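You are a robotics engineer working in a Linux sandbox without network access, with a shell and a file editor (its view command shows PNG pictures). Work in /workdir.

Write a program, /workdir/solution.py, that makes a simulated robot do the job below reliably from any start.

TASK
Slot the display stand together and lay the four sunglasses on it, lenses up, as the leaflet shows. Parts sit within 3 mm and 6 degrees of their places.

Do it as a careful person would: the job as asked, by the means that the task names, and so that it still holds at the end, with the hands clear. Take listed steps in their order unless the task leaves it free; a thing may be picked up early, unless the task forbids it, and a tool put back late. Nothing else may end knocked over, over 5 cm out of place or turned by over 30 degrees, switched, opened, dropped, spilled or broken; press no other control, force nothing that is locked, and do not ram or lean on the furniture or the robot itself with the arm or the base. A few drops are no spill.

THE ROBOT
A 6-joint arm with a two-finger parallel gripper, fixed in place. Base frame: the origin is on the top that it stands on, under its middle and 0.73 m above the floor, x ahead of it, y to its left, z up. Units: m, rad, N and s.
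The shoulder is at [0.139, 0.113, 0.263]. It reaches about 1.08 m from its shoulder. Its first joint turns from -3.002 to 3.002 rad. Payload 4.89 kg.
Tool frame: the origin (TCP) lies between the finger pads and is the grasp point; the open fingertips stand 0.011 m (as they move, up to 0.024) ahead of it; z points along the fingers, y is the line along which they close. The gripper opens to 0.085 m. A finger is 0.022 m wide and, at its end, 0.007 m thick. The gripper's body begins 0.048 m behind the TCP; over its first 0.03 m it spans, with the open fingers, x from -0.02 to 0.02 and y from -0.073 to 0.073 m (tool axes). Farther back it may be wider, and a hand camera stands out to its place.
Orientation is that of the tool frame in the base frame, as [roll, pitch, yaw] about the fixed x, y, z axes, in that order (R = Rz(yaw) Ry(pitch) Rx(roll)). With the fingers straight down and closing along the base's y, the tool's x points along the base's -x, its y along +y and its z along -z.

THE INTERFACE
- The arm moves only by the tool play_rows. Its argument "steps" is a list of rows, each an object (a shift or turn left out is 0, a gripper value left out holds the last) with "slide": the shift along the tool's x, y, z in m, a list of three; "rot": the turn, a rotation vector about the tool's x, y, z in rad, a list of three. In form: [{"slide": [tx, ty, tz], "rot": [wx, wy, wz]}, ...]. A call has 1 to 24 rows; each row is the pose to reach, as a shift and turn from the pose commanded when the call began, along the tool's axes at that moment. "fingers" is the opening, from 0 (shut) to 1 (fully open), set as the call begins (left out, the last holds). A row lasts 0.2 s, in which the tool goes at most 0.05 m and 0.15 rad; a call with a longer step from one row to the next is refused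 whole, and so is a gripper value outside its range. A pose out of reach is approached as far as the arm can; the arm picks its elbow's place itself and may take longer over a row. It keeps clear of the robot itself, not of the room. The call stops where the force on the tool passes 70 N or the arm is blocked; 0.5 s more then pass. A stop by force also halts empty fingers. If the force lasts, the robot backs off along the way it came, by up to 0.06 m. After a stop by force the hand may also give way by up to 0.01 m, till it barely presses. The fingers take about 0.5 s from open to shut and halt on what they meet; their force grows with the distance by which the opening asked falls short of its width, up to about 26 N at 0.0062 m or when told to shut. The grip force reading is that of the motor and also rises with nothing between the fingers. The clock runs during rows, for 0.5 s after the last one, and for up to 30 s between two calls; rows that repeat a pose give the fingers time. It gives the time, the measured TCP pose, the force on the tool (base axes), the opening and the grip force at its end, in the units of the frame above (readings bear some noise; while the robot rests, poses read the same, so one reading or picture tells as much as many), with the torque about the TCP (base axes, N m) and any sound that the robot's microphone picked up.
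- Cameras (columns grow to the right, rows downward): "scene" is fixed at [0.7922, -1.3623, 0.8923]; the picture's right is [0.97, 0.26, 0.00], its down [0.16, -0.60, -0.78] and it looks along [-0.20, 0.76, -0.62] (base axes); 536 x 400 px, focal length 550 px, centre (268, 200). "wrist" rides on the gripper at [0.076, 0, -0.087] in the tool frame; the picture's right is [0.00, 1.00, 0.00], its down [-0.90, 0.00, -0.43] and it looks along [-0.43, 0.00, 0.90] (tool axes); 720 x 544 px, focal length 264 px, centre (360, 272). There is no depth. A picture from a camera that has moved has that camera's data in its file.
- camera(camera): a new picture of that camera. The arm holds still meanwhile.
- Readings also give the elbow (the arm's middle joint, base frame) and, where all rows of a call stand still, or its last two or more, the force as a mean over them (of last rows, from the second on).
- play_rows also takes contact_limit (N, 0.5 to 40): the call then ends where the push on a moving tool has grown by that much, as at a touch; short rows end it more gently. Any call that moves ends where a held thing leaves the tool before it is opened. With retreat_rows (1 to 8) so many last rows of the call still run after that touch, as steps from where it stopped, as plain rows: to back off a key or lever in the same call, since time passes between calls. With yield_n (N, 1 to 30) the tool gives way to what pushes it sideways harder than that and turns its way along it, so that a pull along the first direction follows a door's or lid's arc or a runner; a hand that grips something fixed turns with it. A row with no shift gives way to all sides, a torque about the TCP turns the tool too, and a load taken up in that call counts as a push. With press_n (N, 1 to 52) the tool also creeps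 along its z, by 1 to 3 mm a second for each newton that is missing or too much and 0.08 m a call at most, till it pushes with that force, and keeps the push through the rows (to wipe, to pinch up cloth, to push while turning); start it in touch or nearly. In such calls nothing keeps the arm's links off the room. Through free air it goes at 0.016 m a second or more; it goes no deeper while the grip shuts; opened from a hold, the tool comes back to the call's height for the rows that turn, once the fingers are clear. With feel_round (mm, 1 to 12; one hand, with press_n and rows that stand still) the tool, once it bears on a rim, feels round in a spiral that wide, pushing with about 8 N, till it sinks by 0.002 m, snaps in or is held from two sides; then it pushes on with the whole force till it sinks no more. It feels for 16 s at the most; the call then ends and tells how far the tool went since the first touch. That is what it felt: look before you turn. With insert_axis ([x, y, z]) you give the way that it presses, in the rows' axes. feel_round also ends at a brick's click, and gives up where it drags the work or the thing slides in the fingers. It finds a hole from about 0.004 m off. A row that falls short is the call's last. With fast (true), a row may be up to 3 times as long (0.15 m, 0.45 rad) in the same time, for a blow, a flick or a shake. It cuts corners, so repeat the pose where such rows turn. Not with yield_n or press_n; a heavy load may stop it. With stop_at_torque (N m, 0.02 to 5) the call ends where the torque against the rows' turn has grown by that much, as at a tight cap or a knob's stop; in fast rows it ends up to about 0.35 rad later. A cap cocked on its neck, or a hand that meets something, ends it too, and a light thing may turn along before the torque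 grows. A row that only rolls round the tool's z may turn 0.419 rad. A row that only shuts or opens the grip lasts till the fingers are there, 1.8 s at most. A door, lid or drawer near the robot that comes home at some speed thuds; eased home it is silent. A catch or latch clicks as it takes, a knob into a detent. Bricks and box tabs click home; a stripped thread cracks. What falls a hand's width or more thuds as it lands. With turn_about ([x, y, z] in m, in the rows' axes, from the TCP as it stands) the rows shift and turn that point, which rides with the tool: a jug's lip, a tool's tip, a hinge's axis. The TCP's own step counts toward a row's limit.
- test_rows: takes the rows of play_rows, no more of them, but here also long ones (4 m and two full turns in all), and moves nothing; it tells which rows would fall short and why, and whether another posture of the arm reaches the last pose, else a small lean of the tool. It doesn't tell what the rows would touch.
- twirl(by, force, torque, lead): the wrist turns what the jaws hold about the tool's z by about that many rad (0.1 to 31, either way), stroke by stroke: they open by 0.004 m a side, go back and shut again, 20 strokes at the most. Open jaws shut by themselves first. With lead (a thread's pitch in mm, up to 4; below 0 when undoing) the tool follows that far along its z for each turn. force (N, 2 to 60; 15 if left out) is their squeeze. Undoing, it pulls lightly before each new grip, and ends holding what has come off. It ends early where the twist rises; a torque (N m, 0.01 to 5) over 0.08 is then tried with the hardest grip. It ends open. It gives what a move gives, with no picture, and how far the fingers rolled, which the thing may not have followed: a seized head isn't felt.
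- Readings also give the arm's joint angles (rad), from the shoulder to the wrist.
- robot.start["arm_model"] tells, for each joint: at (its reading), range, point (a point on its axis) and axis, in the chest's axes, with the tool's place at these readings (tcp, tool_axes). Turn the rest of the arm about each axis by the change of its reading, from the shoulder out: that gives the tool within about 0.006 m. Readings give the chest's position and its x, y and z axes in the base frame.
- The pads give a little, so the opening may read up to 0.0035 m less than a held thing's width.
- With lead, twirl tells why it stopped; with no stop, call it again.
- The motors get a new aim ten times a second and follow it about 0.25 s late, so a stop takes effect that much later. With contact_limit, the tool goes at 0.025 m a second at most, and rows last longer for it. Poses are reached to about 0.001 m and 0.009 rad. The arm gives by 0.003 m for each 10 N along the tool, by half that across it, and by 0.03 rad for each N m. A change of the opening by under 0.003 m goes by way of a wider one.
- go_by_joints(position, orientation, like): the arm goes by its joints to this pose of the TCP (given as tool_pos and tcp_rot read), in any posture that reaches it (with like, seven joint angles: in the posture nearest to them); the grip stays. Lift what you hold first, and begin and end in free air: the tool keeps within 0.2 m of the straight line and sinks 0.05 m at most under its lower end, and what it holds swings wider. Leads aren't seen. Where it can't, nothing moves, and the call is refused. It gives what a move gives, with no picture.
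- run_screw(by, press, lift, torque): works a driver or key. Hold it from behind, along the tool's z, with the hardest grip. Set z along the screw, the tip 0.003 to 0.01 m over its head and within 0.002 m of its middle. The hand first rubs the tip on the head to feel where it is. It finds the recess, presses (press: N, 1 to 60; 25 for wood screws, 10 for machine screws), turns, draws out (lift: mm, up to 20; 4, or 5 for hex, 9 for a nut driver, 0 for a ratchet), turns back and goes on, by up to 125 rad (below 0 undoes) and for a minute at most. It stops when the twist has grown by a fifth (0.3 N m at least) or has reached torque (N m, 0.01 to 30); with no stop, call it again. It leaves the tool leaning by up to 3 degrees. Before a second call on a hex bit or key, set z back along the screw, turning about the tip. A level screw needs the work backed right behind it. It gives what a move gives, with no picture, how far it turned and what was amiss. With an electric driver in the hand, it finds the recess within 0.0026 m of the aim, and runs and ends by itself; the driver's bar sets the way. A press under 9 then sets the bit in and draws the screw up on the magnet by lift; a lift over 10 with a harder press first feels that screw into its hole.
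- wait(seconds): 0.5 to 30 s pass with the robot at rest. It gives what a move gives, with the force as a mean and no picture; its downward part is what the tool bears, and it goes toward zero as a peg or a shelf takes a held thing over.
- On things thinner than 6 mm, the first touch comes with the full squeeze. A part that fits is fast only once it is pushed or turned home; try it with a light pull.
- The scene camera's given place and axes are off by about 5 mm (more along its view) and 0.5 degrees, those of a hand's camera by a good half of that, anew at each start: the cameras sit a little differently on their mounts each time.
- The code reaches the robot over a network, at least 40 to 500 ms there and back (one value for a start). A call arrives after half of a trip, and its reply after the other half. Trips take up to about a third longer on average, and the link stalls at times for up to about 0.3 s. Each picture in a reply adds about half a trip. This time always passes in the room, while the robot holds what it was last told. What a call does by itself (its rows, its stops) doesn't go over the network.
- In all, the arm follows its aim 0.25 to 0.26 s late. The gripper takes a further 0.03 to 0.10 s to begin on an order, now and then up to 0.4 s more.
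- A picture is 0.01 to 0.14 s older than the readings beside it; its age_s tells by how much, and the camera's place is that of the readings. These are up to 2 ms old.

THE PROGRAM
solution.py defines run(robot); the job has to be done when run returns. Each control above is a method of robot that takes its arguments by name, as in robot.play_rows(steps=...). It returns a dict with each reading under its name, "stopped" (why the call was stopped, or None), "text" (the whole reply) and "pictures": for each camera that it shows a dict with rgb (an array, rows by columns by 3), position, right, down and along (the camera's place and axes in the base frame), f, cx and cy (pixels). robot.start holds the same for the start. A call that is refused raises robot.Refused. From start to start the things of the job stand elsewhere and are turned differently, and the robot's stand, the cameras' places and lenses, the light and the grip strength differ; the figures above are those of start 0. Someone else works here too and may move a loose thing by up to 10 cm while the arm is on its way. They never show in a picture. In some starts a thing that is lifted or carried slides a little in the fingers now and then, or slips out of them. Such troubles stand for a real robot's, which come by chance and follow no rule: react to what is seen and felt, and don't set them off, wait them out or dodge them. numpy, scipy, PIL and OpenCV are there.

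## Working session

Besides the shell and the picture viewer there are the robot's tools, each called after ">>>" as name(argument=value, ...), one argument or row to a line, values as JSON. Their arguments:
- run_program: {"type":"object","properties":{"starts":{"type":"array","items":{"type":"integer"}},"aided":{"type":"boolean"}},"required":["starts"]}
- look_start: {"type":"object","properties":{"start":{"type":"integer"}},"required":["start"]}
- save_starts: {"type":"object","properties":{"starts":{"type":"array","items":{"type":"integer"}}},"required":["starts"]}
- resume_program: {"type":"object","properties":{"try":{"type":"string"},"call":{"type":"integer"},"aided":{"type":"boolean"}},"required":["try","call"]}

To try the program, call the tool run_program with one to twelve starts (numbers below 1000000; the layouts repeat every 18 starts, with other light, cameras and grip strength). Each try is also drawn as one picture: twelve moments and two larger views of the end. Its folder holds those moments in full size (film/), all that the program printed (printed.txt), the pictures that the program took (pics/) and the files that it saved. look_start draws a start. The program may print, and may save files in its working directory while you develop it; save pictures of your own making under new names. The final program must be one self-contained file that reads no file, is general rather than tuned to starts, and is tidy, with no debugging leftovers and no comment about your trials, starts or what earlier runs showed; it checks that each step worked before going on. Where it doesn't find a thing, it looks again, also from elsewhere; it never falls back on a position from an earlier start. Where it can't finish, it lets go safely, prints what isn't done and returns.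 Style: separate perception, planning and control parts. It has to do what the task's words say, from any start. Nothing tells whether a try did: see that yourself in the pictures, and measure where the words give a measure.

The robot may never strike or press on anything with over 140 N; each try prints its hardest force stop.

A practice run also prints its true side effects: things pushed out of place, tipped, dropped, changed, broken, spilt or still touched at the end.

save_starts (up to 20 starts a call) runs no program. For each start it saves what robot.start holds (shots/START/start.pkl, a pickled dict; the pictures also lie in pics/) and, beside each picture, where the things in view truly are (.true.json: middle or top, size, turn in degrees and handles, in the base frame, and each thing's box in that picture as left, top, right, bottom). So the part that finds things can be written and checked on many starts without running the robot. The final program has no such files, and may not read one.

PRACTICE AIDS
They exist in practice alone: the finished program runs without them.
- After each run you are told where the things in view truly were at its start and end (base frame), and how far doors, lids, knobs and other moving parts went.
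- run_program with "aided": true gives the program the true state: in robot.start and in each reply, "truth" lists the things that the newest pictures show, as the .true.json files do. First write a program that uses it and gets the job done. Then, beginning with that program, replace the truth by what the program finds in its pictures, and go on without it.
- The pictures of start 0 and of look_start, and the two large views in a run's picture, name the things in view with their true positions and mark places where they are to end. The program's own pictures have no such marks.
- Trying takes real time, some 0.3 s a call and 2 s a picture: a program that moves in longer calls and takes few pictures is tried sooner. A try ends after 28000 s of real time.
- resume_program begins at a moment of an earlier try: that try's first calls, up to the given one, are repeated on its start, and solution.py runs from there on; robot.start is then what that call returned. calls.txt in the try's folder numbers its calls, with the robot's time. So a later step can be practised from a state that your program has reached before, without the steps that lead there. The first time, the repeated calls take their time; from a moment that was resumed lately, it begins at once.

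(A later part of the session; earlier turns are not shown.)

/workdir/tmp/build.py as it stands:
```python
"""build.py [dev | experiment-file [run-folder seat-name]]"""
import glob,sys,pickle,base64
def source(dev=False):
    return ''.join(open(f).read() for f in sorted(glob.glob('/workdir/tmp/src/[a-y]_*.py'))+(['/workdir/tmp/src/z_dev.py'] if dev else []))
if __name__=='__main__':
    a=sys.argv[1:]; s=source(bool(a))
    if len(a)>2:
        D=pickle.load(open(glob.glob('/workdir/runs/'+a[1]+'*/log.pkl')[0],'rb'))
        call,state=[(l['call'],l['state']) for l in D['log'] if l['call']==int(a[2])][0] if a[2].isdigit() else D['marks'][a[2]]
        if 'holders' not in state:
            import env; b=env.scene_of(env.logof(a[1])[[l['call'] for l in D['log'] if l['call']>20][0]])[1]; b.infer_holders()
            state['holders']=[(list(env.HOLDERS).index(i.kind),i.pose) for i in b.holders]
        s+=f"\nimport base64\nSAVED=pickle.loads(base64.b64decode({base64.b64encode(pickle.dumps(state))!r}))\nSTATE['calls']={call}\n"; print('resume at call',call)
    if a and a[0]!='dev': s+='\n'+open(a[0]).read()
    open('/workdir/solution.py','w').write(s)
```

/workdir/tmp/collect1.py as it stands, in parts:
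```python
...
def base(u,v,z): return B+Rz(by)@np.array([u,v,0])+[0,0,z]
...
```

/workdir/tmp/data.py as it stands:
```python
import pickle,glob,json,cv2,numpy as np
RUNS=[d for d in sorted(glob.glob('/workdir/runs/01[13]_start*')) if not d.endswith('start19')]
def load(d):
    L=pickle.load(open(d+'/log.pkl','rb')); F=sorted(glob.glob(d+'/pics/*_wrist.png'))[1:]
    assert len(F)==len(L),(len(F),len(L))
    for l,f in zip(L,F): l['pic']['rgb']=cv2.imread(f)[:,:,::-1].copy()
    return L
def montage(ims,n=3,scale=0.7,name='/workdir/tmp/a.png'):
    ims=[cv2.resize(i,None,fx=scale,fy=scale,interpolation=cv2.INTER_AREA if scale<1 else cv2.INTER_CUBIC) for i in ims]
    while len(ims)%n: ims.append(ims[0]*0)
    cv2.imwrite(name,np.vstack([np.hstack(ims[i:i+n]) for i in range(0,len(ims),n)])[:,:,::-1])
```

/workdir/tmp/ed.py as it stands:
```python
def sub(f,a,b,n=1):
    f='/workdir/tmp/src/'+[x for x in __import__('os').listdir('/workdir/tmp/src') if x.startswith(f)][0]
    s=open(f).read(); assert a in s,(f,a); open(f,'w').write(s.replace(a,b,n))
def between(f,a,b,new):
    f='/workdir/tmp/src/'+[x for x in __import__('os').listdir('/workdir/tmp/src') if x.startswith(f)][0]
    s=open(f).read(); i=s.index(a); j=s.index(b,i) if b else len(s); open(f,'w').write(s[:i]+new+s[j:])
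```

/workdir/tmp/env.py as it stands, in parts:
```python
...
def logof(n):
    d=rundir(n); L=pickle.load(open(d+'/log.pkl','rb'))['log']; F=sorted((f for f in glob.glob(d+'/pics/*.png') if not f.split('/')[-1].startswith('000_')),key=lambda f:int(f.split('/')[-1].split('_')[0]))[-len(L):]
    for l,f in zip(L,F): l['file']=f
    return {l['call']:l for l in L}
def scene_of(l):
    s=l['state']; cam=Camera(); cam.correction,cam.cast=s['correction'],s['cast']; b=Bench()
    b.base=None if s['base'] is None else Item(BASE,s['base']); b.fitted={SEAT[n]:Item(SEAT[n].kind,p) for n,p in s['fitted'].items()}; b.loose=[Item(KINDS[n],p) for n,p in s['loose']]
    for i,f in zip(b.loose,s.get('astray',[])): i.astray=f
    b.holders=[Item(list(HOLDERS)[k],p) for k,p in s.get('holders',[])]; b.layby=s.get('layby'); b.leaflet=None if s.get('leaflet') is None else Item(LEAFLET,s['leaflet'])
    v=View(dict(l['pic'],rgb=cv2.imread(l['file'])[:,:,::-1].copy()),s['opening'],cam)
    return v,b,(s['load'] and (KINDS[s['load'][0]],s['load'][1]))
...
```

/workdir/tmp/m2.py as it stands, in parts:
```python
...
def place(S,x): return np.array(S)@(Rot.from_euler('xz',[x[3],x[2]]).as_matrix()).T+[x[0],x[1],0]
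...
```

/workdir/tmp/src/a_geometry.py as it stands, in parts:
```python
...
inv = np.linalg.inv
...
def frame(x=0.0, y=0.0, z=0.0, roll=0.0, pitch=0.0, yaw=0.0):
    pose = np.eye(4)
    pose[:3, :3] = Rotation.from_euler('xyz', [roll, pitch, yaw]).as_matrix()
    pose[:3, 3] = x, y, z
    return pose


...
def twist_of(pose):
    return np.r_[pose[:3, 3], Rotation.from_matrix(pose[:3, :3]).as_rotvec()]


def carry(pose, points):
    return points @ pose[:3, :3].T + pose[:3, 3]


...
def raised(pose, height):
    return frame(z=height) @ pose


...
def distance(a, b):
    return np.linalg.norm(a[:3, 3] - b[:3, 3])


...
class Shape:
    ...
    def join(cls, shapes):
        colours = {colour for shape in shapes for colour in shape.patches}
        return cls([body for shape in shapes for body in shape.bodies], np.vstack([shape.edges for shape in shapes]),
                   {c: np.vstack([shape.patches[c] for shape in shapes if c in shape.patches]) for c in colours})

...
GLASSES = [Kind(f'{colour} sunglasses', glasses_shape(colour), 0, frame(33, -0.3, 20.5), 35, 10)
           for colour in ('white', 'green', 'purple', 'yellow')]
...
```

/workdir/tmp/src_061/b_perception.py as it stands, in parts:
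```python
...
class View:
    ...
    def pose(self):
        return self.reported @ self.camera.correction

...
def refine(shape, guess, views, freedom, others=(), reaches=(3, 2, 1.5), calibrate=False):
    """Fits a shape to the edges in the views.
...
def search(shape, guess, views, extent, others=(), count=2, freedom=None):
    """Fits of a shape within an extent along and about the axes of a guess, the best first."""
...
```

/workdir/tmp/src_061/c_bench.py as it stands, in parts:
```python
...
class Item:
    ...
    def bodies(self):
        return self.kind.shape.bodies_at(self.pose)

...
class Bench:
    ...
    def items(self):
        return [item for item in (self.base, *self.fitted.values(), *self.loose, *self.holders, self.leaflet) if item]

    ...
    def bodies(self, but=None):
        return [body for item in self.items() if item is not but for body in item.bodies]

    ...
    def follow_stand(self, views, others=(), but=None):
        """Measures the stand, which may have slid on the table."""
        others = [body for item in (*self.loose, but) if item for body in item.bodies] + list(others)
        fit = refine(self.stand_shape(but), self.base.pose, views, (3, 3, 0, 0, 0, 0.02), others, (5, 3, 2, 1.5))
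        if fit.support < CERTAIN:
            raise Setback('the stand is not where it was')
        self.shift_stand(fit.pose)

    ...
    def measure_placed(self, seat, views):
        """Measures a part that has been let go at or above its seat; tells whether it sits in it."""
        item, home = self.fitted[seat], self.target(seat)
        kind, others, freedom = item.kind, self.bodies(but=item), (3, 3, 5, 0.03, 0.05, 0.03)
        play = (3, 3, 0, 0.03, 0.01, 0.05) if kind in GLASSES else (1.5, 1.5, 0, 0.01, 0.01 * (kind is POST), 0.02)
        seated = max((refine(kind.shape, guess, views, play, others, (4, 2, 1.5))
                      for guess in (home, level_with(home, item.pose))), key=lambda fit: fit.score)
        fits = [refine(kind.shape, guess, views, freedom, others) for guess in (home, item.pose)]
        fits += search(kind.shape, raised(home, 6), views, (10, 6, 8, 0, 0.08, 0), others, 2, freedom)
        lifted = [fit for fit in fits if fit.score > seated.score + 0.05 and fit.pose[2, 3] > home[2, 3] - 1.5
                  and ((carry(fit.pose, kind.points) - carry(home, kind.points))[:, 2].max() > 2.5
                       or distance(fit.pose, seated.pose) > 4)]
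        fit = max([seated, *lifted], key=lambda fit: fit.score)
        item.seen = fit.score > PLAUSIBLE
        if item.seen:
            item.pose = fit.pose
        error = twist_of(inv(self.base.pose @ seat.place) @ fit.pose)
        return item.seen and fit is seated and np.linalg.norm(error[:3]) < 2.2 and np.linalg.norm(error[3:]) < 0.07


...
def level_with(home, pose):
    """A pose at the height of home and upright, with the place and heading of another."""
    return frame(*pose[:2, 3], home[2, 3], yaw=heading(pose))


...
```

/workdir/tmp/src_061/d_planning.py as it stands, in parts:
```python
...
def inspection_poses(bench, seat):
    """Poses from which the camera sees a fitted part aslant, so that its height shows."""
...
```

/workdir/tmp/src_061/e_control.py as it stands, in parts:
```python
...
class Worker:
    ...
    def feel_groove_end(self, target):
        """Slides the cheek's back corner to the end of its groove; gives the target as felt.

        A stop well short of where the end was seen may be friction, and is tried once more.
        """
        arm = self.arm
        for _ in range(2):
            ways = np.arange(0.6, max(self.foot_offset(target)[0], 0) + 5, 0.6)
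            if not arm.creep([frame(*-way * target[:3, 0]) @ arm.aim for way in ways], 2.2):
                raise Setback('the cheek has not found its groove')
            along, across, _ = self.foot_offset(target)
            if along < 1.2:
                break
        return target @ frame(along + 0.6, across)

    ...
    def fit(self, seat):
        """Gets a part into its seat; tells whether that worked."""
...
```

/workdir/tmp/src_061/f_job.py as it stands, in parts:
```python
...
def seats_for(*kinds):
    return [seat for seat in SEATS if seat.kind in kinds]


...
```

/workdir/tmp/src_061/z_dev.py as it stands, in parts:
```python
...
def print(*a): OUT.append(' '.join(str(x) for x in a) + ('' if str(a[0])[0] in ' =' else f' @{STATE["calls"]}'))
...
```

```bash
cd /workdir; sed -n '/== white/,/== green/p' runs/061_start120/trace.txt | head -60 | cut -c1-170; echo; sed -n '/== purple/,/== yellow/p' runs/061_start126/trace.txt | head -70| cut -c1-170; grep '==' runs/061_start126/trace.txt | head -20
```

```text
== white sunglasses call 423 clock 1043.9 cpu 101
    search 0.99,0.99*0.97/118 0.77,0.75*0.97/118 0.45,0.42*0.74/118 0.52,0.49*0.58/118 0.53,0.50*0.56/118 [ 0.3  0.2  0.  -2.9  0.2  3.1]
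    length 0.99,0.99*0.97/118 [ 0.3  0.2  0.  -3.1  0.2  2.9]
    grasp True 35 [33.  3. 33.] [  0. -30. -96.] cost 0.0 room 1.8 at [ 507.2 -214.9   10. ] tilt 0.3
    way out [ 0. -0.]
    refine 0.04,0.03*0.02/118 [ 0.2 -2.6  0.1  1.5 -2.1 -9.6]
white sunglasses: the white sunglasses has been moved @429
    refine 0.90,0.85*0.83/6044 [-0.1  0.2  0.   0.   0.  -0.2]
    refine 0.76,0.74*0.72/354 [ 0.3 -0.   0.   0.  -0.   1.4]
    refine 0.96,0.96*0.49/390 [ 0.2 -0.2 -0.   0.   0.   1.6]
    refine 0.08,0.06*0.00/472 [-0.1 -0.   0.  -0.   0.  -0.6]
    anyway ['0.99,0.99*0.82/472', '0.84,0.83*0.80/472', '0.69,0.66*0.64/346'] [ 468.4 -162.2   -0.4]
    search 0.98,0.98*0.81/472 0.98,0.98*0.81/472 0.67,0.63*0.51/472 0.61,0.58*0.53/472 0.58,0.55*0.54/472 [ 68.4 208.6  -0.   -0.    0.   48. ]
    anyway ['0.84,0.84*0.74/367', '1.00,1.00*0.60/371', '0.60,0.59*0.70/264'] [ 328.4 -202.8    0.9]
    search 1.00,1.00*0.56/371 0.85,0.83*0.61/377 0.62,0.60*0.57/370 0.62,0.60*0.57/370 0.63,0.60*0.53/368 [-70.6 170.1  -0.   -0.    0.  -50.4]
    search 1.00,1.00*0.98/118 0.67,0.64*0.59/118 0.58,0.51*0.65/118 0.56,0.52*0.42/118 0.45,0.43*0.42/118 [ 0.2  0.1  0.  -3.4  0.1 -0.9]
    length 1.00,1.00*0.98/118 [ 0.2  0.1  0.  -3.6  0.1 -0.9]
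    grasp True 35 [33.  3. 34.] [  0. -24. -97.] cost 0.06 room 0.8 at [ 468.6 -163.8   10. ] tilt 0.24
    way out [0. 0.]
    refine 0.99,0.99*0.95/118 [ -0.4  -0.3   0.3 -11.4   5.6  -0.7]
white sunglasses: the fingers met something on the way to the white sunglasses @446
    refine 0.89,0.84*0.83/6252 [ 0.   0.1 -0.   0.  -0.   0.1]
    refine 0.80,0.78*0.68/354 [0.3 0.3 0.  0.  0.  1.2]
    refine 0.96,0.95*0.58/374 [ 0.3  0.  -0.   0.   0.   0.9]
    refine 0.96,0.96*0.81/472 [-0.4  0.1 -0.  -0.   0.  -0.4]
    refine 0.99,0.99*0.62/321 [ 0.2  0.2 -0.  -0.   0.  -0.5]
    anyway ['0.99,0.99*0.98/236', '0.99,0.99*0.98/236', '0.76,0.76*0.65/71'] [ 468.5 -161.4   -0.2]
  examine 460 True [ 468.4 -163.7   10. ] [99.9  4.7 -0. ] [  0.   0. 100.]
    grasp True 35 [35.  2. 36.] [-12. -12. -99.] cost 0.38 room 3.5 at [ 468.4 -163.7   10. ] tilt 0.17
    way out [0. 0.]
    fingers 0 34.4 [0.7 0.3 0.8]
    length 0.92,0.91*0.89/105 [ 0.1 -0.2 -0.   0.5  0.1  6.9]
    search 0.90,0.90*0.89/105 0.90,0.90*0.89/105 0.82,0.82*0.83/106 [ 0.4 -0.2 -4.3  0.4 -6.5  6.4]
    refine 0.86,0.83*0.73/1062 [ 0.2  0.2  0.   0.   0.  -1.6]
    peck 474 1 [ 0.1 -0.6  0.3  5.   1.8  1.6] [ 1.  -0.2  0.4]
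    fingers 39 39.2 [0.3 0.4 0.3]
    refine 0.82,0.79*0.76/928 [-0.  -0.3  0.  -0.   0.  -0. ]
    refine 0.97,0.97*0.95/118 [ -0.1  -1.1  -0.  -34.9   2.   -7.9]
    refine 0.98,0.98*0.95/118 [ -0.2  -0.6  -0.  -35.5   1.9  -9.7]
    refine 0.98,0.98*0.95/118 [ -0.2  -0.5   0.8 -21.9   6.7  -8.7]
    refine 0.98,0.98*0.95/118 [ -0.3   0.1   0.5 -25.9   4.7 -10.5]
    search 0.98,0.98*0.95/118 0.98,0.98*0.95/118 [ -0.2  -0.5  -5.1 -20.9   6.1  -8.4]
  placed white sunglasses True [ -0.1  -1.1  -0.  -35.5   1.9  -8. ]
== rail of step 1 call 478 clock 1202.7 cpu 138
    refine 0.80,0.77*0.77/704 [ 0.4  0.  -0.  -0.   0.  -1.1]
    refine 0.89,0.86*0.95/177 [ 0.  -0.6  0.  -3.4 -0.  -2.7]
    refine 0.89,0.86*0.95/177 [-0.9  0.   0.  -3.4  0.   1.6]
    refine 0.93,0.91*0.97/173 [ -0.9  -1.2  -2.    0.7 -20.3   5.4]
    refine 0.93,0.91*0.97/173 [ -1.8  -0.6  -2.    3.8 -16.9   8.6]
    search 0.93,0.91*0.97/174 0.87,0.85*0.97/174 [ -1.1  -1.2  -8.1   2.2 -24.8   7.1]
  placed rail of step 1 True [-0.  -0.6  0.  -3.4  0.  -8.1]
== rail of step 2 call 480 clock 1206.2 cpu 139
    refine 0.88,0.85*0.75/1114 [-0.2  0.   0.   0.   0.   0.7]
    refine 0.91,0.88*0.88/173 [ 0.5  0.   0.  -3.3 -0.  -3.1]
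    refine 0.91,0.88*0.88/173 [-0.2  0.5  0.  -3.  -0.  -0. ]
    refine 0.86,0.82*0.87/176 [ -0.1  -0.5  -1.6  -1.6 -18.    3.9]
    refine 0.88,0.84*0.87/173 [ -0.8   0.1  -1.4  -0.5 -14.7   6. ]
    search 0.87,0.85*0.88/174 0.86,0.83*0.87/173 [ -0.5  -0.9  -8.8   2.  -20.5   4.9]
  placed rail of step 2 True [ 0.4 -0.   0.  -3.   0.  -8.5]
== rail of step 3 call 482 clock 1210.2 cpu 140

== purple sunglasses call 545 clock 1412.3 cpu 177
    search 0.88,0.88*0.87/118 0.62,0.60*0.82/118 0.49,0.44*0.69/118 0.60,0.56*0.50/118 0.54,0.47*0.56/118 [ -0.5   1.2   0.2  -0.3  -0.1 -48.5]
    length 0.56,0.55*0.82/118 [-0.8 -0.3  0.2 -6.9 -0.4 -9.6]
    grasp True 35 [33.  2. 35.] [  0. -18. -98.] cost 0.0 room 21.3 at [ 493.8 -229.3   10.2] tilt 0.18
    way out [0. 0.]
    refine 0.86,0.86*0.82/118 [ 0.1  0.2  0.1 -3.4 -1.8  0.5]
    fingers 0 35.0 [0.5 0.2 0.9]
    length 0.85,0.85*0.80/106 [ 0.  -0.2  0.2  1.1 -0.   5.9]
    search 0.86,0.86*0.80/106 0.78,0.78*0.84/106 0.58,0.56*0.85/105 [ 0.2 -0.2 -4.1  0.7  6.5  7.1]
    refine 0.89,0.88*0.62/1188 [-0.5 -0.2  0.   0.   0.   0. ]
    peck 563 1 [-0.2 -0.1  1.6  2.2  3.2  1.1] [0.1 0.7 0.6]
    fingers 39 39.4 [ 0.4 -0.4 -0.2]
    refine 0.88,0.87*0.71/1341 [-0.2 -0.1 -0.  -0.   0.   1.3]
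    refine 0.64,0.64*0.76/118 [  0.4   1.3  -0.  -30.9  -0.8 -13.2]
    refine 0.71,0.70*0.74/118 [  0.5   1.4  -0.  -23.2  -1.5 -10.7]
    refine 0.57,0.55*0.76/118 [ -0.2   1.    1.4 -40.7  -1.9  -3.1]
    refine 0.58,0.56*0.58/118 [ -0.2  -0.4   0.2 -31.2  -7.3  32.5]
    search 0.91,0.91*0.78/118 0.78,0.77*0.77/118 [  0.2   2.6  -4.9  -8.7  17.3 -28.2]
  placed purple sunglasses True [  0.3   1.4  -0.  -23.2  -1.5  -9.6]
== yellow sunglasses call 567 clock 1467.8 cpu 184
== purple sunglasses call 599 clock 1549.1 cpu 194
    refine 0.73,0.71*0.72/1347 [-0.2  0.5  0.  -0.  -0.  -4.5]
    refine 0.65,0.62*0.75/118 [  0.1   0.7  -0.  -47.1  -1.8 -22.6]
    refine 0.85,0.85*0.71/118 [ -0.1   0.9  -0.  -23.4   6.6  -5.8]
    refine 0.55,0.51*0.71/118 [  0.    0.9   1.2 -25.2 -11.6   1.2]
    refine 0.91,0.91*0.72/118 [-0.1  1.4  0.9  4.3 15.  -7.9]
    search 0.92,0.92*0.71/118 0.79,0.78*0.74/118 [  0.3   3.   -5.  -11.2  14.7 -16.9]
    refine 0.75,0.74*0.78/2483 [-0.1 -0.   0.  -0.  -0.  -0.2]
    refine 0.65,0.64*0.82/236 [  0.6   1.2  -0.  -41.4  -6.2  -7.3]
    refine 0.84,0.84*0.84/236 [  0.3  -0.   -0.  -20.8   7.7  -1.6]
    refine 0.64,0.61*0.75/236 [  0.5   0.6   1.4 -33.7  -4.4   6. ]
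    refine 0.85,0.85*0.83/236 [ 0.3 -0.1 -0.2 -0.3  4.8 -1.4]
    search 0.82,0.81*0.83/236 0.70,0.70*0.84/236 [ 0.1  3.  -7.1 14.3 38.6 -8.6]
  placed purple sunglasses False [  0.6   2.3  -0.  -20.7   7.9 -17. ]
purple sunglasses: does not sit right yet @604
    grasp True 35 [33.  2. 36.] [  0. -12. -99.] cost 0.57 room 1.6 at [ 449.7 -378.4   98. ] tilt 0.14
    refine 0.91,0.91*0.79/118 [-0.3 -0.   0.6  1.1 -0.6  0.3]
purple sunglasses: the fingers met something on the way to the purple sunglasses @609
    refine 0.92,0.91*0.76/6831 [-0.3  0.1  0.  -0.  -0.  -1.8]
    refine 0.72,0.71*0.69/1382 [ 0.3  0.1  0.  -0.  -0.   1.9]
    refine 0.63,0.60*0.66/118 [  0.2   0.8  -0.  -40.7  -2.3 -22.2]
    refine 0.93,0.93*0.68/118 [ -0.3   0.1  -0.  -22.3   6.1   1.1]
    refine 0.48,0.45*0.70/118 [ -0.1   0.7   1.  -29.9 -10.    0.1]
    refine 0.95,0.95*0.71/118 [-0.3  0.5  0.8  2.5  5.5 -1.3]
    search 0.79,0.79*0.71/118 0.72,0.71*0.75/118 [ -0.3   3.2  -7.   12.6  53.2 -18.6]
    refine 0.76,0.74*0.71/2523 [-0.1 -0.1 -0.  -0.  -0.   0.2]
    refine 0.61,0.60*0.82/236 [  0.7   1.1  -0.  -48.7  -5.9  -9.6]
    refine 0.81,0.81*0.83/236 [  0.4   0.1  -0.  -13.2   6.9  -1.4]
    refine 0.61,0.58*0.75/236 [  0.7   0.5   1.4 -33.8  -5.7   7. ]
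    refine 0.84,0.84*0.83/236 [ 0.4 -0.  -0.3  2.5  3.3 -1.1]
    search 0.79,0.78*0.83/236 0.74,0.74*0.85/236 [ 0.1  3.1 -7.2 17.2 35.6 -8.7]
  placed purple sunglasses False [  0.7   2.5  -0.  -13.1   7.  -17.4]
purple sunglasses: does not sit right yet @622
    no grasp [ 449.7 -378.4   98. ]
  shoved 627 [ 459.2 -304.1  118.2] [  -0.   -0. -100.] [-0.2 -5.   0. ] room 5.9
    no grasp [ 449.5 -383.4   98. ]
purple sunglasses: the fingers met something on the way to the purple sunglasses @632
    refine 0.89,0.87*0.82/7137 [ 0.   0.2 -0.  -0.  -0.  -2.7]
    refine 0.76,0.73*0.72/1370 [ 0.   0.2  0.  -0.  -0.   3.8]
    refine 0.46,0.42*0.16/118 [ 1.1 -0.3 -0.  -6.2  0.5 -1.4]
    refine 0.81,0.81*0.68/118 [ -0.7   0.7  -0.  -34.6   3.7  12.2]
    refine 0.44,0.39*0.17/118 [ 0.5  0.6  1.2 -2.5  8.7 -5.3]
    refine 0.89,0.89*0.69/118 [ -0.8   1.3   1.  -11.3   5.9   9.6]
    search 0.87,0.87*0.69/118 0.75,0.72*0.70/118 [  4.9   4.1  -5.  -10.4  16.6  -5.7]
    refine 0.74,0.72*0.70/2407 [-0.1 -0.   0.  -0.  -0.  -1. ]
    refine 0.35,0.32*0.19/236 [  1.1  -0.4  -0.  -17.    4.9  -9.9]
    refine 0.83,0.83*0.82/236 [  0.5   0.4  -0.  -14.    5.9   2.7]
    refine 0.44,0.39*0.26/236 [  0.5  -0.1   0.2 -15.9  20.6 -14.2]
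    refine 0.84,0.84*0.82/236 [ 0.5  0.2 -0.2 10.4  3.8  2.5]
    search 0.84,0.84*0.82/236 0.64,0.63*0.83/236 [  5.4   3.5  -6.2 -14.8  10.2  -1.8]
== first cheek call 16 clock 64.3 cpu 29
== second cheek call 45 clock 131.5 cpu 32
== rail of step 1 call 72 clock 197.7 cpu 35
== rail of step 2 call 94 clock 250.8 cpu 38
== rail of step 3 call 124 clock 319.1 cpu 41
== rail of step 4 call 149 clock 378.2 cpu 45
== board of step 1 call 174 clock 437.1 cpu 47
== board of step 2 call 200 clock 502.1 cpu 51
== board of step 3 call 227 clock 568.3 cpu 54
== board of step 4 call 252 clock 629.0 cpu 57
== first post call 291 clock 727.0 cpu 63
== second post call 320 clock 790.4 cpu 67
== sign call 347 clock 852.2 cpu 70
== board of step 1 call 375 clock 916.9 cpu 73
== board of step 2 call 378 clock 924.0 cpu 74
== board of step 3 call 380 clock 928.1 cpu 75
== board of step 4 call 382 clock 932.1 cpu 75
== white sunglasses call 384 clock 936.4 cpu 76
== green sunglasses call 406 clock 991.6 cpu 82
== rail of step 1 call 524 clock 1358.8 cpu 168
```

```bash
cd /workdir; grep -v '^    ' runs/061_start126/trace.txt | sed -n '/== green/,$p' | cut -c1-150 | grep -v 'rail of\|board of'; sed -n '/== green/,/== rail of step 1/p' runs/061_start126/trace.txt | grep -v 'refine\|search\|anyway' | cut -c1-170 | head -60
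```

```text
== green sunglasses call 406 clock 991.6 cpu 82
green sunglasses: the green sunglasses slipped out of the fingers @419
  examine 432 True [ 363.2 -248.8   12.6] [97.2 23.4 -3.6] [ 23.1 -90.4  35.9]
green sunglasses: the green sunglasses slipped out of the fingers @447
  examine 462 True [624.  182.2  10.6] [61.3 78.8  4.9] [  8.9  -0.7 -99.6]
  laid 476 [   -8.8    -2.4    20.  -2926.2 -1065.1  -109.8] tool [-18.8   1.3  78.3] [  6.    4.5 -99.7]
  examine 480 True [637.4 162.7  10.8] [76.2 64.5  5.2] [  8.6  -2.2 -99.6]
  laid 496 [-119.4    2.5    0.     0.     0.  -174.5] tool [-48.  -10.4  70. ] [-97.9  17.3  10.8]
  examine 502 True [512.8 165.4  10. ] [ 97.8 -21.    0. ] [ -0.   0. 100.]
  examine 506 True [512.7 165.5  10. ] [ 97.8 -20.9   0. ] [ -0.   0. 100.]
  placed green sunglasses True [ -0.1  -0.1  -0.  -23.2   8.4 -10.1]
== purple sunglasses call 545 clock 1412.3 cpu 177
  placed purple sunglasses True [  0.3   1.4  -0.  -23.2  -1.5  -9.6]
== yellow sunglasses call 567 clock 1467.8 cpu 184
  placed yellow sunglasses True [ -0.7  -0.2  -0.  -24.    2.2 -31.5]
== sign call 590 clock 1530.2 cpu 191
  placed sign True [-0.8  0.3 -0.  -4.2  0.  -8.4]
== white sunglasses call 593 clock 1536.3 cpu 192
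  placed white sunglasses True [  0.7  -0.4  -0.  -28.9  -0.7  -7.2]
== green sunglasses call 596 clock 1543.7 cpu 193
  placed green sunglasses True [ -0.1   0.2  -0.  -21.9   6.9  -4.7]
== purple sunglasses call 599 clock 1549.1 cpu 194
  placed purple sunglasses False [  0.6   2.3  -0.  -20.7   7.9 -17. ]
purple sunglasses: does not sit right yet @604
purple sunglasses: the fingers met something on the way to the purple sunglasses @609
  placed purple sunglasses False [  0.7   2.5  -0.  -13.1   7.  -17.4]
purple sunglasses: does not sit right yet @622
  shoved 627 [ 459.2 -304.1  118.2] [  -0.   -0. -100.] [-0.2 -5.   0. ] room 5.9
purple sunglasses: the fingers met something on the way to the purple sunglasses @632
  placed purple sunglasses False [  5.5   3.5  -0.  -14.    6.   -2.7]
purple sunglasses: does not sit right yet @646
  placed purple sunglasses True [  0.2   0.7  -0.  -21.2   8.2 -12.5]
== yellow sunglasses call 688 clock 1825.8 cpu 281
  placed yellow sunglasses True [ -1.4   0.2  -0.  -23.1   0.2 -36.2]
The stand is complete. @691
end calls 691 clock 1839.2 cpu 282 @691
== green sunglasses call 406 clock 991.6 cpu 82
    length 0.99,0.99*0.96/118 [-0.1 -0.1  0.  -0.6  0.   0.6]
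    grasp True 35 [33.  3. 34.] [  0. -24. -97.] cost 0.0 room 3.0 at [ 334.6 -233.2   10. ] tilt 0.24
    way out [10.  -0.8]
    fingers 0 34.9 [0.2 0.2 0.4]
    ! 419 ['stopped in row 10: the held thing left the tool; the commanded pose is now the measured one']
green sunglasses: the green sunglasses slipped out of the fingers @419
  examine 432 True [ 363.2 -248.8   12.6] [97.2 23.4 -3.6] [ 23.1 -90.4  35.9]
    layby [648.9 162.4  -0.    0.   -0.   -1.7]
    grasp False 4.5 [25. 32. 20.] [  -0. -100.    0.] cost 0.22 room 6.8 at [ 363.2 -248.8   12.6] tilt 0.37
    way out [0. 0.]
    fingers 0 4.4 [-0.8 -0.1  0. ]
    ! 447 ['stopped in row 19: the held thing left the tool; the commanded pose is now the measured one']
green sunglasses: the green sunglasses slipped out of the fingers @447
  examine 462 True [624.  182.2  10.6] [61.3 78.8  4.9] [  8.9  -0.7 -99.6]
    grasp False 6.5 [  0.  -9. -11.] [  0.   0. 100.] cost 0.14 room 20.0 at [624.  182.2  10.6] tilt 0.09
    way out [0. 0.]
    fingers 0 5.9 [-0.3  1.2  0.9]
    fingers 13.5 14.1 [ 0.6 -0.4 -0.8]
  laid 476 [   -8.8    -2.4    20.  -2926.2 -1065.1  -109.8] tool [-18.8   1.3  78.3] [  6.    4.5 -99.7]
  examine 480 True [637.4 162.7  10.8] [76.2 64.5  5.2] [  8.6  -2.2 -99.6]
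    grasp False 35 [51. -0.  5.] [-76.   0.  65.] cost 0.26 room 20.0 at [637.4 162.7  10.8] tilt 0.81
    way out [-0.  0.]
    fingers 0 34.2 [ 0.1 -0.2 -0.3]
    fingers 42 42.1 [0.2 0.2 0.3]
  laid 496 [-119.4    2.5    0.     0.     0.  -174.5] tool [-48.  -10.4  70. ] [-97.9  17.3  10.8]
  examine 502 True [512.8 165.4  10. ] [ 97.8 -21.    0. ] [ -0.   0. 100.]
  examine 506 True [512.7 165.5  10. ] [ 97.8 -20.9   0. ] [ -0.   0. 100.]
    grasp True 35 [33.  3. 34.] [  0. -24. -97.] cost 0.0 room 20.0 at [512.7 165.5  10. ] tilt 0.24
    way out [-0. -0.]
    fingers 0 34.4 [-0.2 -1.1  0.5]
    length 0.87,0.87*0.84/105 [ 0.4 -0.2  0.1  1.7 -0.1  4.8]
    peck 520 1 [ 0.1  0.1  0.4 -3.3  1.6  2.1] [0.9 0.4 1.1]
    fingers 39 39.8 [-0.3  0.   0.4]
  placed green sunglasses True [ -0.1  -0.1  -0.  -23.2   8.4 -10.1]
== rail of step 1 call 524 clock 1358.8 cpu 168
== green sunglasses call 596 clock 1543.7 cpu 193
  placed green sunglasses True [ -0.1   0.2  -0.  -21.9   6.9  -4.7]
== purple sunglasses call 599 clock 1549.1 cpu 194
  placed purple sunglasses False [  0.6   2.3  -0.  -20.7   7.9 -17. ]
purple sunglasses: does not sit right yet @604
    grasp True 35 [33.  2. 36.] [  0. -12. -99.] cost 0.57 room 1.6 at [ 449.7 -378.4   98. ] tilt 0.14
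purple sunglasses: the fingers met something on the way to the purple sunglasses @609
  placed purple sunglasses False [  0.7   2.5  -0.  -13.1   7.  -17.4]
purple sunglasses: does not sit right yet @622
    no grasp [ 449.7 -378.4   98. ]
  shoved 627 [ 459.2 -304.1  118.2] [  -0.   -0. -100.] [-0.2 -5.   0. ] room 5.9
    no grasp [ 449.5 -383.4   98. ]
purple sunglasses: the fingers met something on the way to the purple sunglasses @632
  placed purple sunglasses False [  5.5   3.5  -0.  -14.    6.   -2.7]
purple sunglasses: does not sit right yet @646
    grasp True 35 [31.  2. 36.] [ 12. -12. -99.] cost 0.81 room 0.9 at [ 450.6 -382.9   98. ] tilt 0.18
    way out [ 0. -0.]
    fingers 0 35.2 [-0.6  0.   0.6]
    length 0.84,0.84*0.81/104 [ 1.1 -0.3 -0.1  1.3 -0.5  6.7]
    peck 660 1 [0.1 0.1 0.8 0.9 0.8 0.6] [-0.4 -0.2  0.5]
    fingers 39 38.8 [-0.1 -0.4  0.5]
  placed purple sunglasses True [  0.2   0.7  -0.  -21.2   8.2 -12.5]
== rail of step 1 call 664 clock 1770.5 cpu 271
```

View /workdir/runs/061_start126/film.png

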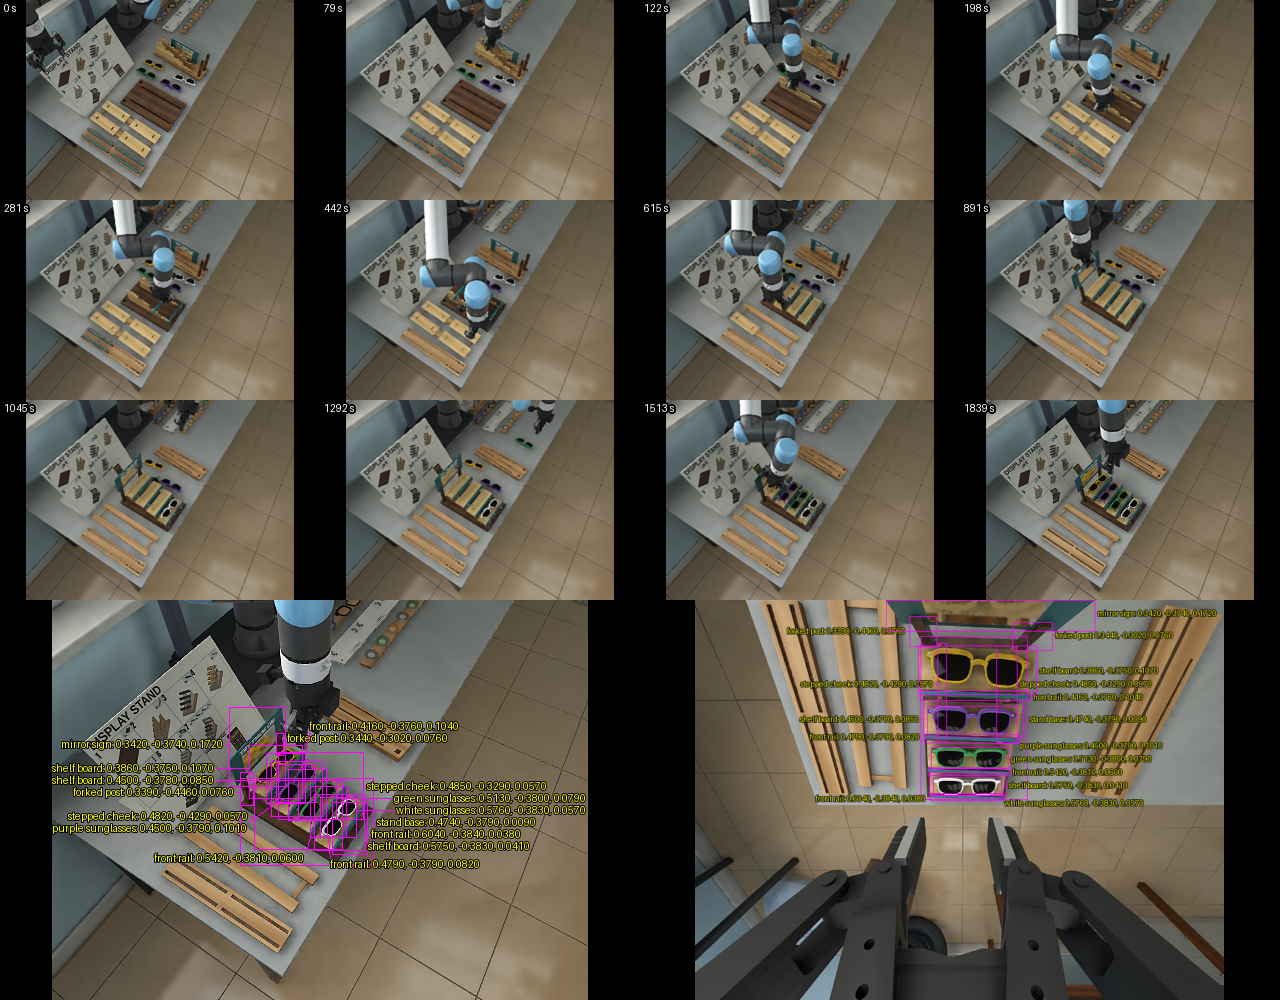

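```bash
cd /workdir; cat > tmp/gl.py <<'E'
import glob,re,numpy as np,sys
rows={}
for f in sorted(glob.glob('/workdir/runs/0*/trace.txt')):
    if int(f.split('/')[-2][:3])<int(sys.argv[1]): continue
    t=open(f).read(); secs=re.split(r'\n(?===)',t)
    for n,sec in enumerate(secs):
        m=re.match(r'== (\w+) sunglasses',sec)
        if not m or 'peck' not in sec: continue
        i=sec.rfind('    peck'); pk=np.array(re.search(r'\[([^\]]*)\]',sec[i:])[1].split(),float)
        pl=re.search(r'placed \w+ sunglasses (\w+) \[([^\]]*)\]',sec[i:])
        if not pl: continue
        last=re.findall(r'placed '+m[1]+r' sunglasses (\w+) \[([^\]]*)\]','\n'.join(secs[n:]))[:2][-1]
        g=re.findall(r'grasp True 35 \[([^\]]*)\] \[([^\]]*)\] cost (\S+)',sec)[-1]
        p=np.array(pl[2].split(),float); q=np.array(last[1].split(),float)
        rows.setdefault(m[1],[]).append((f.split('start')[-1].split('/')[0],np.array(g[1].split(),float)[:2],float(g[2]),pk[:3],p[[0,1,5]],q[[0,1,5]]))
np.set_printoptions(precision=1,suppress=True)
for c,R in rows.items():
    A=np.array([r[5] for r in R]); P=np.array([r[3] for r in R])
    print(c,len(R),'final mean',A.mean(0),'sd',A.std(0),'peck',P.mean(0),P.std(0))
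    for r in R:
        if max(np.hypot(*r[4][:2]),np.hypot(*r[5][:2]))>1.45 or r[3][2]>1.3: print('   ',*r)
E
python3 tmp/gl.py 46
```

```text
white 34 final mean [  0.1  -0.4 -12.5] sd [0.4 0.8 7.7] peck [ 0.1 -0.   0.5] [0.3 0.3 0.3]
    68 [  0. -18.] 0.0 [0.6 0.  0.7] [ 0.4  1.9 -5.1] [ 0.4  1.8 -5.9]
    71 [  0. -18.] 0.0 [ 0.2 -0.1  0.7] [ 0.6 -0.9 -5.2] [ 0.4 -1.4 -8.2]
    92 [  0. -18.] 0.02 [ 0.4 -0.1  1.3] [  0.8  -0.9 -14.6] [  0.4  -1.4 -30.6]
    96 [  0. -18.] 0.0 [ 0.2 -0.1  1.2] [ -0.8   1.7 -32.7] [ -1.    1.4 -31.4]
    122 [  0. -24.] 0.0 [0.1 0.1 0.7] [  0.5  -1.1 -18. ] [  0.5  -1.4 -20. ]
    124 [  0. -18.] 0.0 [-0.2 -0.5  0.8] [  0.3  -1.7 -11.1] [  0.1  -1.8 -16.9]
    125 [  0. -18.] 0.0 [ 0.4 -0.6  0.2] [ 0.7 -1.2 -9.8] [  0.7  -1.7 -13.3]
green 32 final mean [ 0.1 -0.3 -9.8] sd [0.4 0.7 7. ] peck [0.  0.1 0.7] [0.3 0.3 0.5]
    63 [  0. -18.] 0.0 [-0.   0.3  1.5] [  0.3   1.4 -21. ] [  0.2   1.6 -21.9]
    65 [-12. -24.] 0.0 [ 0.1 -0.3  1.7] [-0.3 -0.1  8.6] [-0.4 -0.2  8.3]
    70 [  0. -30.] 0.0 [-0.6  0.3  1.7] [ -0.3   1.  -15.5] [ -0.3   1.  -15.5]
    88 [  0. -18.] 0.0 [ 0.9 -0.3  0.7] [  1.4  -0.6 -13.1] [  1.4  -0.6 -13.1]
    103 [  0. -24.] 0.0 [ 0.3 -0.2  0.9] [ 0.4 -1.5 -7. ] [ 0.4 -1.5 -7. ]
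    98 [  0. -24.] 0.0 [ 0.1 -0.3  1.6] [ 0.2 -0.7  5.2] [ 0.2 -0.7  5.2]
purple 33 final mean [ 0.3  0.2 -9.3] sd [0.4 0.7 6.2] peck [0.1 0.1 0.6] [0.3 0.3 0.5]
    96 [  0. -18.] 0.0 [-0.2 -0.3  1.4] [ 0.1 -0.  -2.5] [-0.1  0.5  6.2]
    103 [  0. -18.] 0.0 [ 0.5 -0.1  1.8] [  1.2   1.1 -15.4] [  1.2   1.1 -15.4]
    121 [  0. -18.] 0.0 [ 0.1 -0.4  1.4] [  0.6   0.9 -19.2] [  0.7   0.8 -17.4]
    126 [  0. -18.] 0.0 [-0.2 -0.1  1.6] [ 0.3  1.4 -9.6] [  0.6   2.3 -17. ]
    126 [ 12. -12.] 0.81 [0.1 0.1 0.8] [  0.2   0.7 -12.5] [  0.7   2.5 -17.4]
yellow 28 final mean [ -0.   -0.5 -16.2] sd [ 0.5  0.8 13.6] peck [0.1 0.1 0.7] [0.3 0.3 0.6]
    71 [  0. -30.] 2.9 [0.2 0.3 2.7] [  0.6   1.4 -29.2] [  0.6   2.  -49. ]
    73 [  0. -30.] 2.61 [0.1 0.1 1.6] [ 0.3 -0.  -3.4] [ 0.4 -0.1 -3.4]
    89 [  0. -33.] 0.0 [-0.   0.1  2.2] [ 0.4 -0.4 -7.4] [ 0.4 -0.4 -7.4]
    92 [-11. -31.] 1.98 [0.4 0.3 0.4] [  0.1  -1.  -14.4] [  0.   -1.8 -36.7]
    95 [  0. -33.] 0.28 [ 0.4 -0.7  1.3] [  0.2  -1.9 -19. ] [  0.2  -1.9 -18.6]
    96 [-11. -31.] 1.91 [-0.3  0.5  1.1] [ -0.8  -1.8 -24. ] [ -0.9  -1.8 -25.1]
    122 [  0. -33.] 0.21 [ 0.  -0.3  0.6] [ -0.2  -1.9 -34.4] [ -0.2  -1.9 -34.9]
    125 [  0. -33.] 0.01 [0.2 0.1 0.5] [  0.1  -1.5 -36.4] [  0.2  -1.5 -36.5]
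```

```bash
cd /workdir/tmp; cat > t3.py <<'E'
from ed import *
sub('e', "return target @ frame(along + 0.6, across)", "return target @ frame(along + 0.4, across)")
between('c', "        seated = max((refine(kind.shape, guess, views, play, others, (4, 2, 1.5))", "        lifted = [", '''        fits = [refine(kind.shape, guess, views, freedom, others) for guess in (home, item.pose)]
        fits += search(kind.shape, raised(home, 6), views, (10, 6, 8, 0, 0.08, 0), others, 2, freedom)
        guesses = [home, level_with(home, item.pose)] + [home @ frame(y=y) for y in (-2.5, 2.5) if kind in GLASSES]
        seated = max((refine(kind.shape, guess, views, play, others, (4, 2, 1.5)) for guess in guesses),
                     key=lambda fit: fit.score)
''')
E
python3 t3.py; sed -n '/def measure_placed/,/^def part_gap/p' src/c_bench.py; cat mv.py | head -20; sed -n 1,40p bm.py
```

```text
    def measure_placed(self, seat, views):
        """Measures a part that has been let go at or above its seat; tells whether it sits in it."""
        item, home = self.fitted[seat], self.target(seat)
        kind, others, freedom = item.kind, self.bodies(but=item), (3, 3, 5, 0.03, 0.05, 0.03)
        play = (3, 3, 0, 0.03, 0.01, 0.05) if kind in GLASSES else (1.5, 1.5, 0, 0.01, 0.01 * (kind is POST), 0.02)
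        fits = [refine(kind.shape, guess, views, freedom, others) for guess in (home, item.pose)]
        fits += search(kind.shape, raised(home, 6), views, (10, 6, 8, 0, 0.08, 0), others, 2, freedom)
        guesses = [home, level_with(home, item.pose)] + [home @ frame(y=y) for y in (-2.5, 2.5) if kind in GLASSES]
        seated = max((refine(kind.shape, guess, views, play, others, (4, 2, 1.5)) for guess in guesses),
                     key=lambda fit: fit.score)
        lifted = [fit for fit in fits if fit.score > seated.score + 0.05 and fit.pose[2, 3] > home[2, 3] - 1.5
                  and ((carry(fit.pose, kind.points) - carry(home, kind.points))[:, 2].max() > 2.5
                       or distance(fit.pose, seated.pose) > 4)]
        fit = max([seated, *lifted], key=lambda fit: fit.score)
        item.seen = fit.score > PLAUSIBLE
        if item.seen:
            item.pose = fit.pose
        error = twist_of(inv(self.base.pose @ seat.place) @ fit.pose)
        return item.seen and fit is seated and np.linalg.norm(error[:3]) < 2.2 and np.linalg.norm(error[3:]) < 0.07


def part_gap(item, pose, obstacles):
from env import *
D=pickle.load(open(rundir(sys.argv[1])+'/log.pkl','rb')); a,b=map(int,sys.argv[2:4])
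for c,n,kw,p,r,f,w,s in D['moves']:
    if a<=c<=b: T=frame(0,0,0,*r); print(c,n,kw,1000*np.array(p),(100*T[:3,2]).round(),(100*T[:3,1]).round(),f,round(1000*w,1),s and s[:60])
"""benchmark of spot_missing on every first look after a slip"""
from env import *
import re,surveys
def cases(pats):
    for d in sorted(sum((glob.glob(f'/workdir/runs/{p}*') for p in pats),[])):
        try: T=open(d+'/trace.txt').read(); L=logof(d.split('/')[-1])
        except Exception: continue
        for name,c in re.findall(r': the (.*) slipped out of the fingers @(\d+)',T):
            C=[k for k in L if k>int(c)][:4]
            if not C: continue
            C=C[:4 if L[C[0]]['state'].get('layby') is not None else 3]
            yield d.split('/')[-1],int(c),KINDS[name],[L[k] for k in C]
if __name__=='__main__':
  for run,c,kind,ls in cases(sys.argv[1].split(',')):
    if len(sys.argv)>2 and not any(w in kind.name for w in sys.argv[2].split(',')): continue
    V=[scene_of(l)[0] for l in ls]; b=scene_of(ls[-1])[1]
    T=[1000*np.array(t['centre']) for l in ls for t in l['truth'] or [] if surveys.NAMES.get(t['name'],t['name'])==kind.name]
    T=[t for t in T if all(np.linalg.norm(t-i.pose[:3,3])>17 for i in b.items() if i.kind is kind)]
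    import _all; got={}; orig=search_any_way_up
    def spy(*a,**k): got['f']=orig(*a,**k); return got['f']
    _all.search_any_way_up=spy; t0=time.time(); ok=b.spot_missing(kind,V)
    p=b.loose[-1].pose[:3,3] if ok else None
    print(run,c,kind.name,'found' if ok else 'NONE',ok and b.loose[-1].astray,p,'err',round(np.linalg.norm(p-T[0]),1) if ok and T else None,[fs(f) for f in got['f'][:2]],f'{time.time()-t0:.0f}s',flush=True)
```

```bash
cd /workdir/tmp; cat env.py | head -50; cat > mp.py <<'E'
from env import *
for run in sys.argv[1:]:
    L=logof(run); out=[]
    for c,l in L.items():
        s=l['state']
        if not s or s['load'] or not any('sun' in k for k in s['fitted']): continue
        v,b=scene_of(l)
        for seat in seats_for(*GLASSES):
            if seat in b.fitted and distance(inspection_poses(b,seat)[0],v.tool)<25:
                b.follow_stand([v],but=b.fitted[seat]); ok=b.measure_placed(seat,[v])
                e=twist_of(inv(b.base.pose@seat.place)@b.fitted[seat].pose)
                T={t['name']:1000*np.array(t['centre']) for t in l['truth'] or []}
                tr=''
                if seat.name in T and 'stand base' in T:
                    tr=(T[seat.name]-T['stand base'])[:2]@(b.base.pose@seat.place)[:2,:2]-seat.place[:2,3]@seat.place[:2,:2]; tr=f'[{tr[0]:.1f} {tr[1]:.1f}]'
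                out.append(f'{c}{seat.name[0]}{"" if ok else "!"} {e[0]:.1f} {e[1]:.1f}{tr}')
    print(run,' | '.join(out),flush=True)
E
python3 build.py; python3 mp.py 061_start126 061_start124 058_start92 058_start95 058_start96 058_start91
```

```text
import sys,time,pickle,glob,json,cv2,numpy as np; sys.path.insert(0,'/workdir/tmp')
import build
from data import montage
open('/workdir/tmp/_all.py','w').write(build.source())
from _all import *
np.set_printoptions(precision=2,suppress=True,linewidth=170)
KINDLIST=KINDS; KINDS={x.kind.name:x.kind for x in SEATS}; SEAT={x.name:x for x in SEATS}
def p6(T): t=twist_of(T); return np.r_[t[:3],t[3:]*1000]
def fs(f): return f'{f.support:.2f},{f.outline:.2f}*{f.tint:.2f}/{f.visible}'
def rundir(n): return glob.glob(f'/workdir/runs/{n}*')[0]
def logof(n):
    d=rundir(n); L=pickle.load(open(d+'/log.pkl','rb'))['log']; F=sorted((f for f in glob.glob(d+'/pics/*.png') if not f.split('/')[-1].startswith('000_')),key=lambda f:int(f.split('/')[-1].split('_')[0]))[-len(L):]
    for l,f in zip(L,F): l['file']=f
    return {l['call']:l for l in L}
def scene_of(l):
    s=l['state']; cam=Camera(); cam.correction,cam.cast=s['correction'],s['cast']; b=Bench()
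    b.base=None if s['base'] is None else Item(BASE,s['base']); b.fitted={SEAT[n]:Item(SEAT[n].kind,p) for n,p in s['fitted'].items()}; b.loose=[Item(KINDS[n],p) for n,p in s['loose']]
    for i,f in zip(b.loose,s.get('astray',[])): i.astray=f
    b.holders=[Item(list(HOLDERS)[k],p) for k,p in s.get('holders',[])]; b.layby=s.get('layby'); b.leaflet=None if s.get('leaflet') is None else Item(LEAFLET,s['leaflet'])
    v=View(dict(l['pic'],rgb=cv2.imread(l['file'])[:,:,::-1].copy()),s['opening'],cam)
    return v,b,(s['load'] and (KINDS[s['load'][0]],s['load'][1]))
def draw(view,items,scale=2):
    im=cv2.resize(view.image.astype(np.uint8),None,fx=scale,fy=scale,interpolation=cv2.INTER_CUBIC)
    bodies=[b for i in items for b in i.bodies]
    for i in items:
        P=carry(i.pose,i.kind.shape.edges[:,0]); ok=view.visible(P,bodies)
        for q in view.project(P[ok]): cv2.circle(im,tuple(int(v) for v in (q+0.5)*scale*8-4),6,(255,0,255),-1,cv2.LINE_AA,3)
    return im
def overlay(l,scale=2):
    v,b,h=scene_of(l); return draw(v,(b.items() if b.base else [])+([Item(h[0],v.tool@h[1])] if h else []),scale)Traceback (most recent call last):
  File "/workdir/tmp/mp.py", line 7, in <module>
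    v,b=scene_of(l)
    ^^^
ValueError: too many values to unpack (expected 2)
```

```bash
cd /workdir/tmp; sed -i 's/v,b=scene_of(l)/v,b,_=scene_of(l)/' mp.py; python3 mp.py 061_start126 061_start124 058_start92 058_start95 058_start96 058_start91
```

```text
061_start126 406w 0.6 -0.2 | 524g -0.1 -0.1 | 535w 0.6 -0.2 | 539g -0.1 0.1 | 567p 0.3 1.9 | 590y -0.7 -0.2 | 596w 0.7 -0.4 | 599g -0.1 0.2 | 602p! 0.2 2.4 | 607y -0.7 -0.0 | 620p! 0.3 2.4 | 644p! 5.0 3.1 | 664p 0.2 0.7 | 676w 0.6 -0.2 | 679g -0.0 0.4 | 682p 0.3 0.5 | 686y -1.5 0.1 | 690y -1.4 0.2
061_start124 381w 0.3 -1.7 | 405g 0.5 -0.6 | 427p! -0.5 0.2 | 451y 0.0 -0.8 | 457w 0.1 -1.8 | 460g 0.3 -0.8 | 463p -0.3 -0.4 | 466y 0.0 -0.8
058_start92 384w 0.8 -0.9[1.3 -0.4] | 408g 0.2 -0.6[0.7 -0.4] | 430p -0.1 -0.2[0.2 -0.4] | 454y 0.1 -2.0 | 460w 0.4 -1.4[0.7 -0.4] | 463g -0.2 -0.9[-0.2 0.6] | 466p! -0.4 0.6[0.1 1.6] | 470y 0.0 -1.8
058_start95 383w 0.4 -0.9[-0.0 -0.2] | 407g -0.1 -0.3[-0.3 0.7] | 429p 0.2 -0.3[0.3 0.5] | 451y 0.2 -1.9 | 457w 0.3 -1.4[0.4 -0.2] | 460g -0.3 -0.6[-0.2 0.7] | 463p 0.2 -0.3[0.3 0.5] | 466y 0.1 -1.9
058_start96 475w -1.0 1.6[-0.3 2.0] | 500g 0.5 -0.2[1.2 -0.4] | 521p 0.1 -0.0[-0.1 -0.5] | 547y -0.8 -1.8 | 553w -1.0 1.4[-0.4 2.1] | 556g 0.5 -0.0[0.5 0.7] | 559p -0.1 0.5[-0.0 1.5] | 562y -0.9 -1.8
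058_start91 488w -0.2 -0.1[0.4 0.6] | 499w -0.3 0.1[0.2 0.6] | 529g 0.0 -0.6[-0.0 -0.4] | 551p 0.6 -0.5[0.6 -0.4] | 573y -0.3 -0.9 | 579w -0.1 0.1[1.1 1.6] | 582g -0.1 -0.6[0.2 0.6] | 585p 0.6 -0.3[0.5 1.6] | 587y -0.2 -1.0
```

```bash
cd /workdir/tmp; cat > mp2.py <<'E'
from env import *
R=[]
for d in sorted(glob.glob('/workdir/runs/05[89]*')):
    run=d.split('/')[-1]; L=logof(run)
    for c,l in L.items():
        s=l['state']
        if not s or s['load'] or not any('sun' in k for k in s['fitted']) or not l['truth']: continue
        T={t['name']:1000*np.array(t['centre']) for t in l['truth']}
        b0=s['base']; tool=np.array(l['pic']['position'])*1000
        v=None
        for seat in seats_for(*GLASSES):
            if seat.name not in s['fitted'] or seat.name not in T: continue
            if v is None: v,b,_=scene_of(l)
            if distance(inspection_poses(b,seat)[0],v.tool)>25: continue
            b.follow_stand([v],but=b.fitted[seat]); home=b.base.pose@seat.place; oth=b.bodies(but=b.fitted[seat])
            tr=carry(inv(home),T[seat.name])
            if abs(tr[:2]).max()>4: continue
            row=[*tr]
            for dz,fz in (0,0),(0.8,0),(0,1):
                f=max((refine(seat.kind.shape,raised(home,dz)@frame(y=y),[v],(3,3,fz,0.03,0.01,0.05),oth,(4,2,1.5)) for y in (0,-2.5,2.5)),key=lambda f:f.score)
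                e=carry(inv(home)@f.pose,np.array([0,0,13.])); row+=[*(e-tr)[:2],e[2]-13,(inv(home)@f.pose)[1,3]-tr[1],f.support]
            R.append(row)
R=np.array(R); print(len(R)); print('truth',R[:,:3].mean(0),R[:,:3].std(0))
for k in range(3): print(R[:,3+5*k:8+5*k].mean(0),R[:,3+5*k:8+5*k].std(0))
E
python3 mp2.py
```

```text
63
truth [ 0.29  0.16 13.  ] [0.56 0.69 0.  ]
[-0.1  -0.2  -0.   -0.52  0.88] [0.38 0.38 0.   0.41 0.07]
[-0.28  0.19  0.8   0.01  0.93] [0.36 0.38 0.   0.4  0.05]
[-0.27  0.17  0.77 -0.01  0.94] [0.36 0.37 0.19 0.39 0.05]
```

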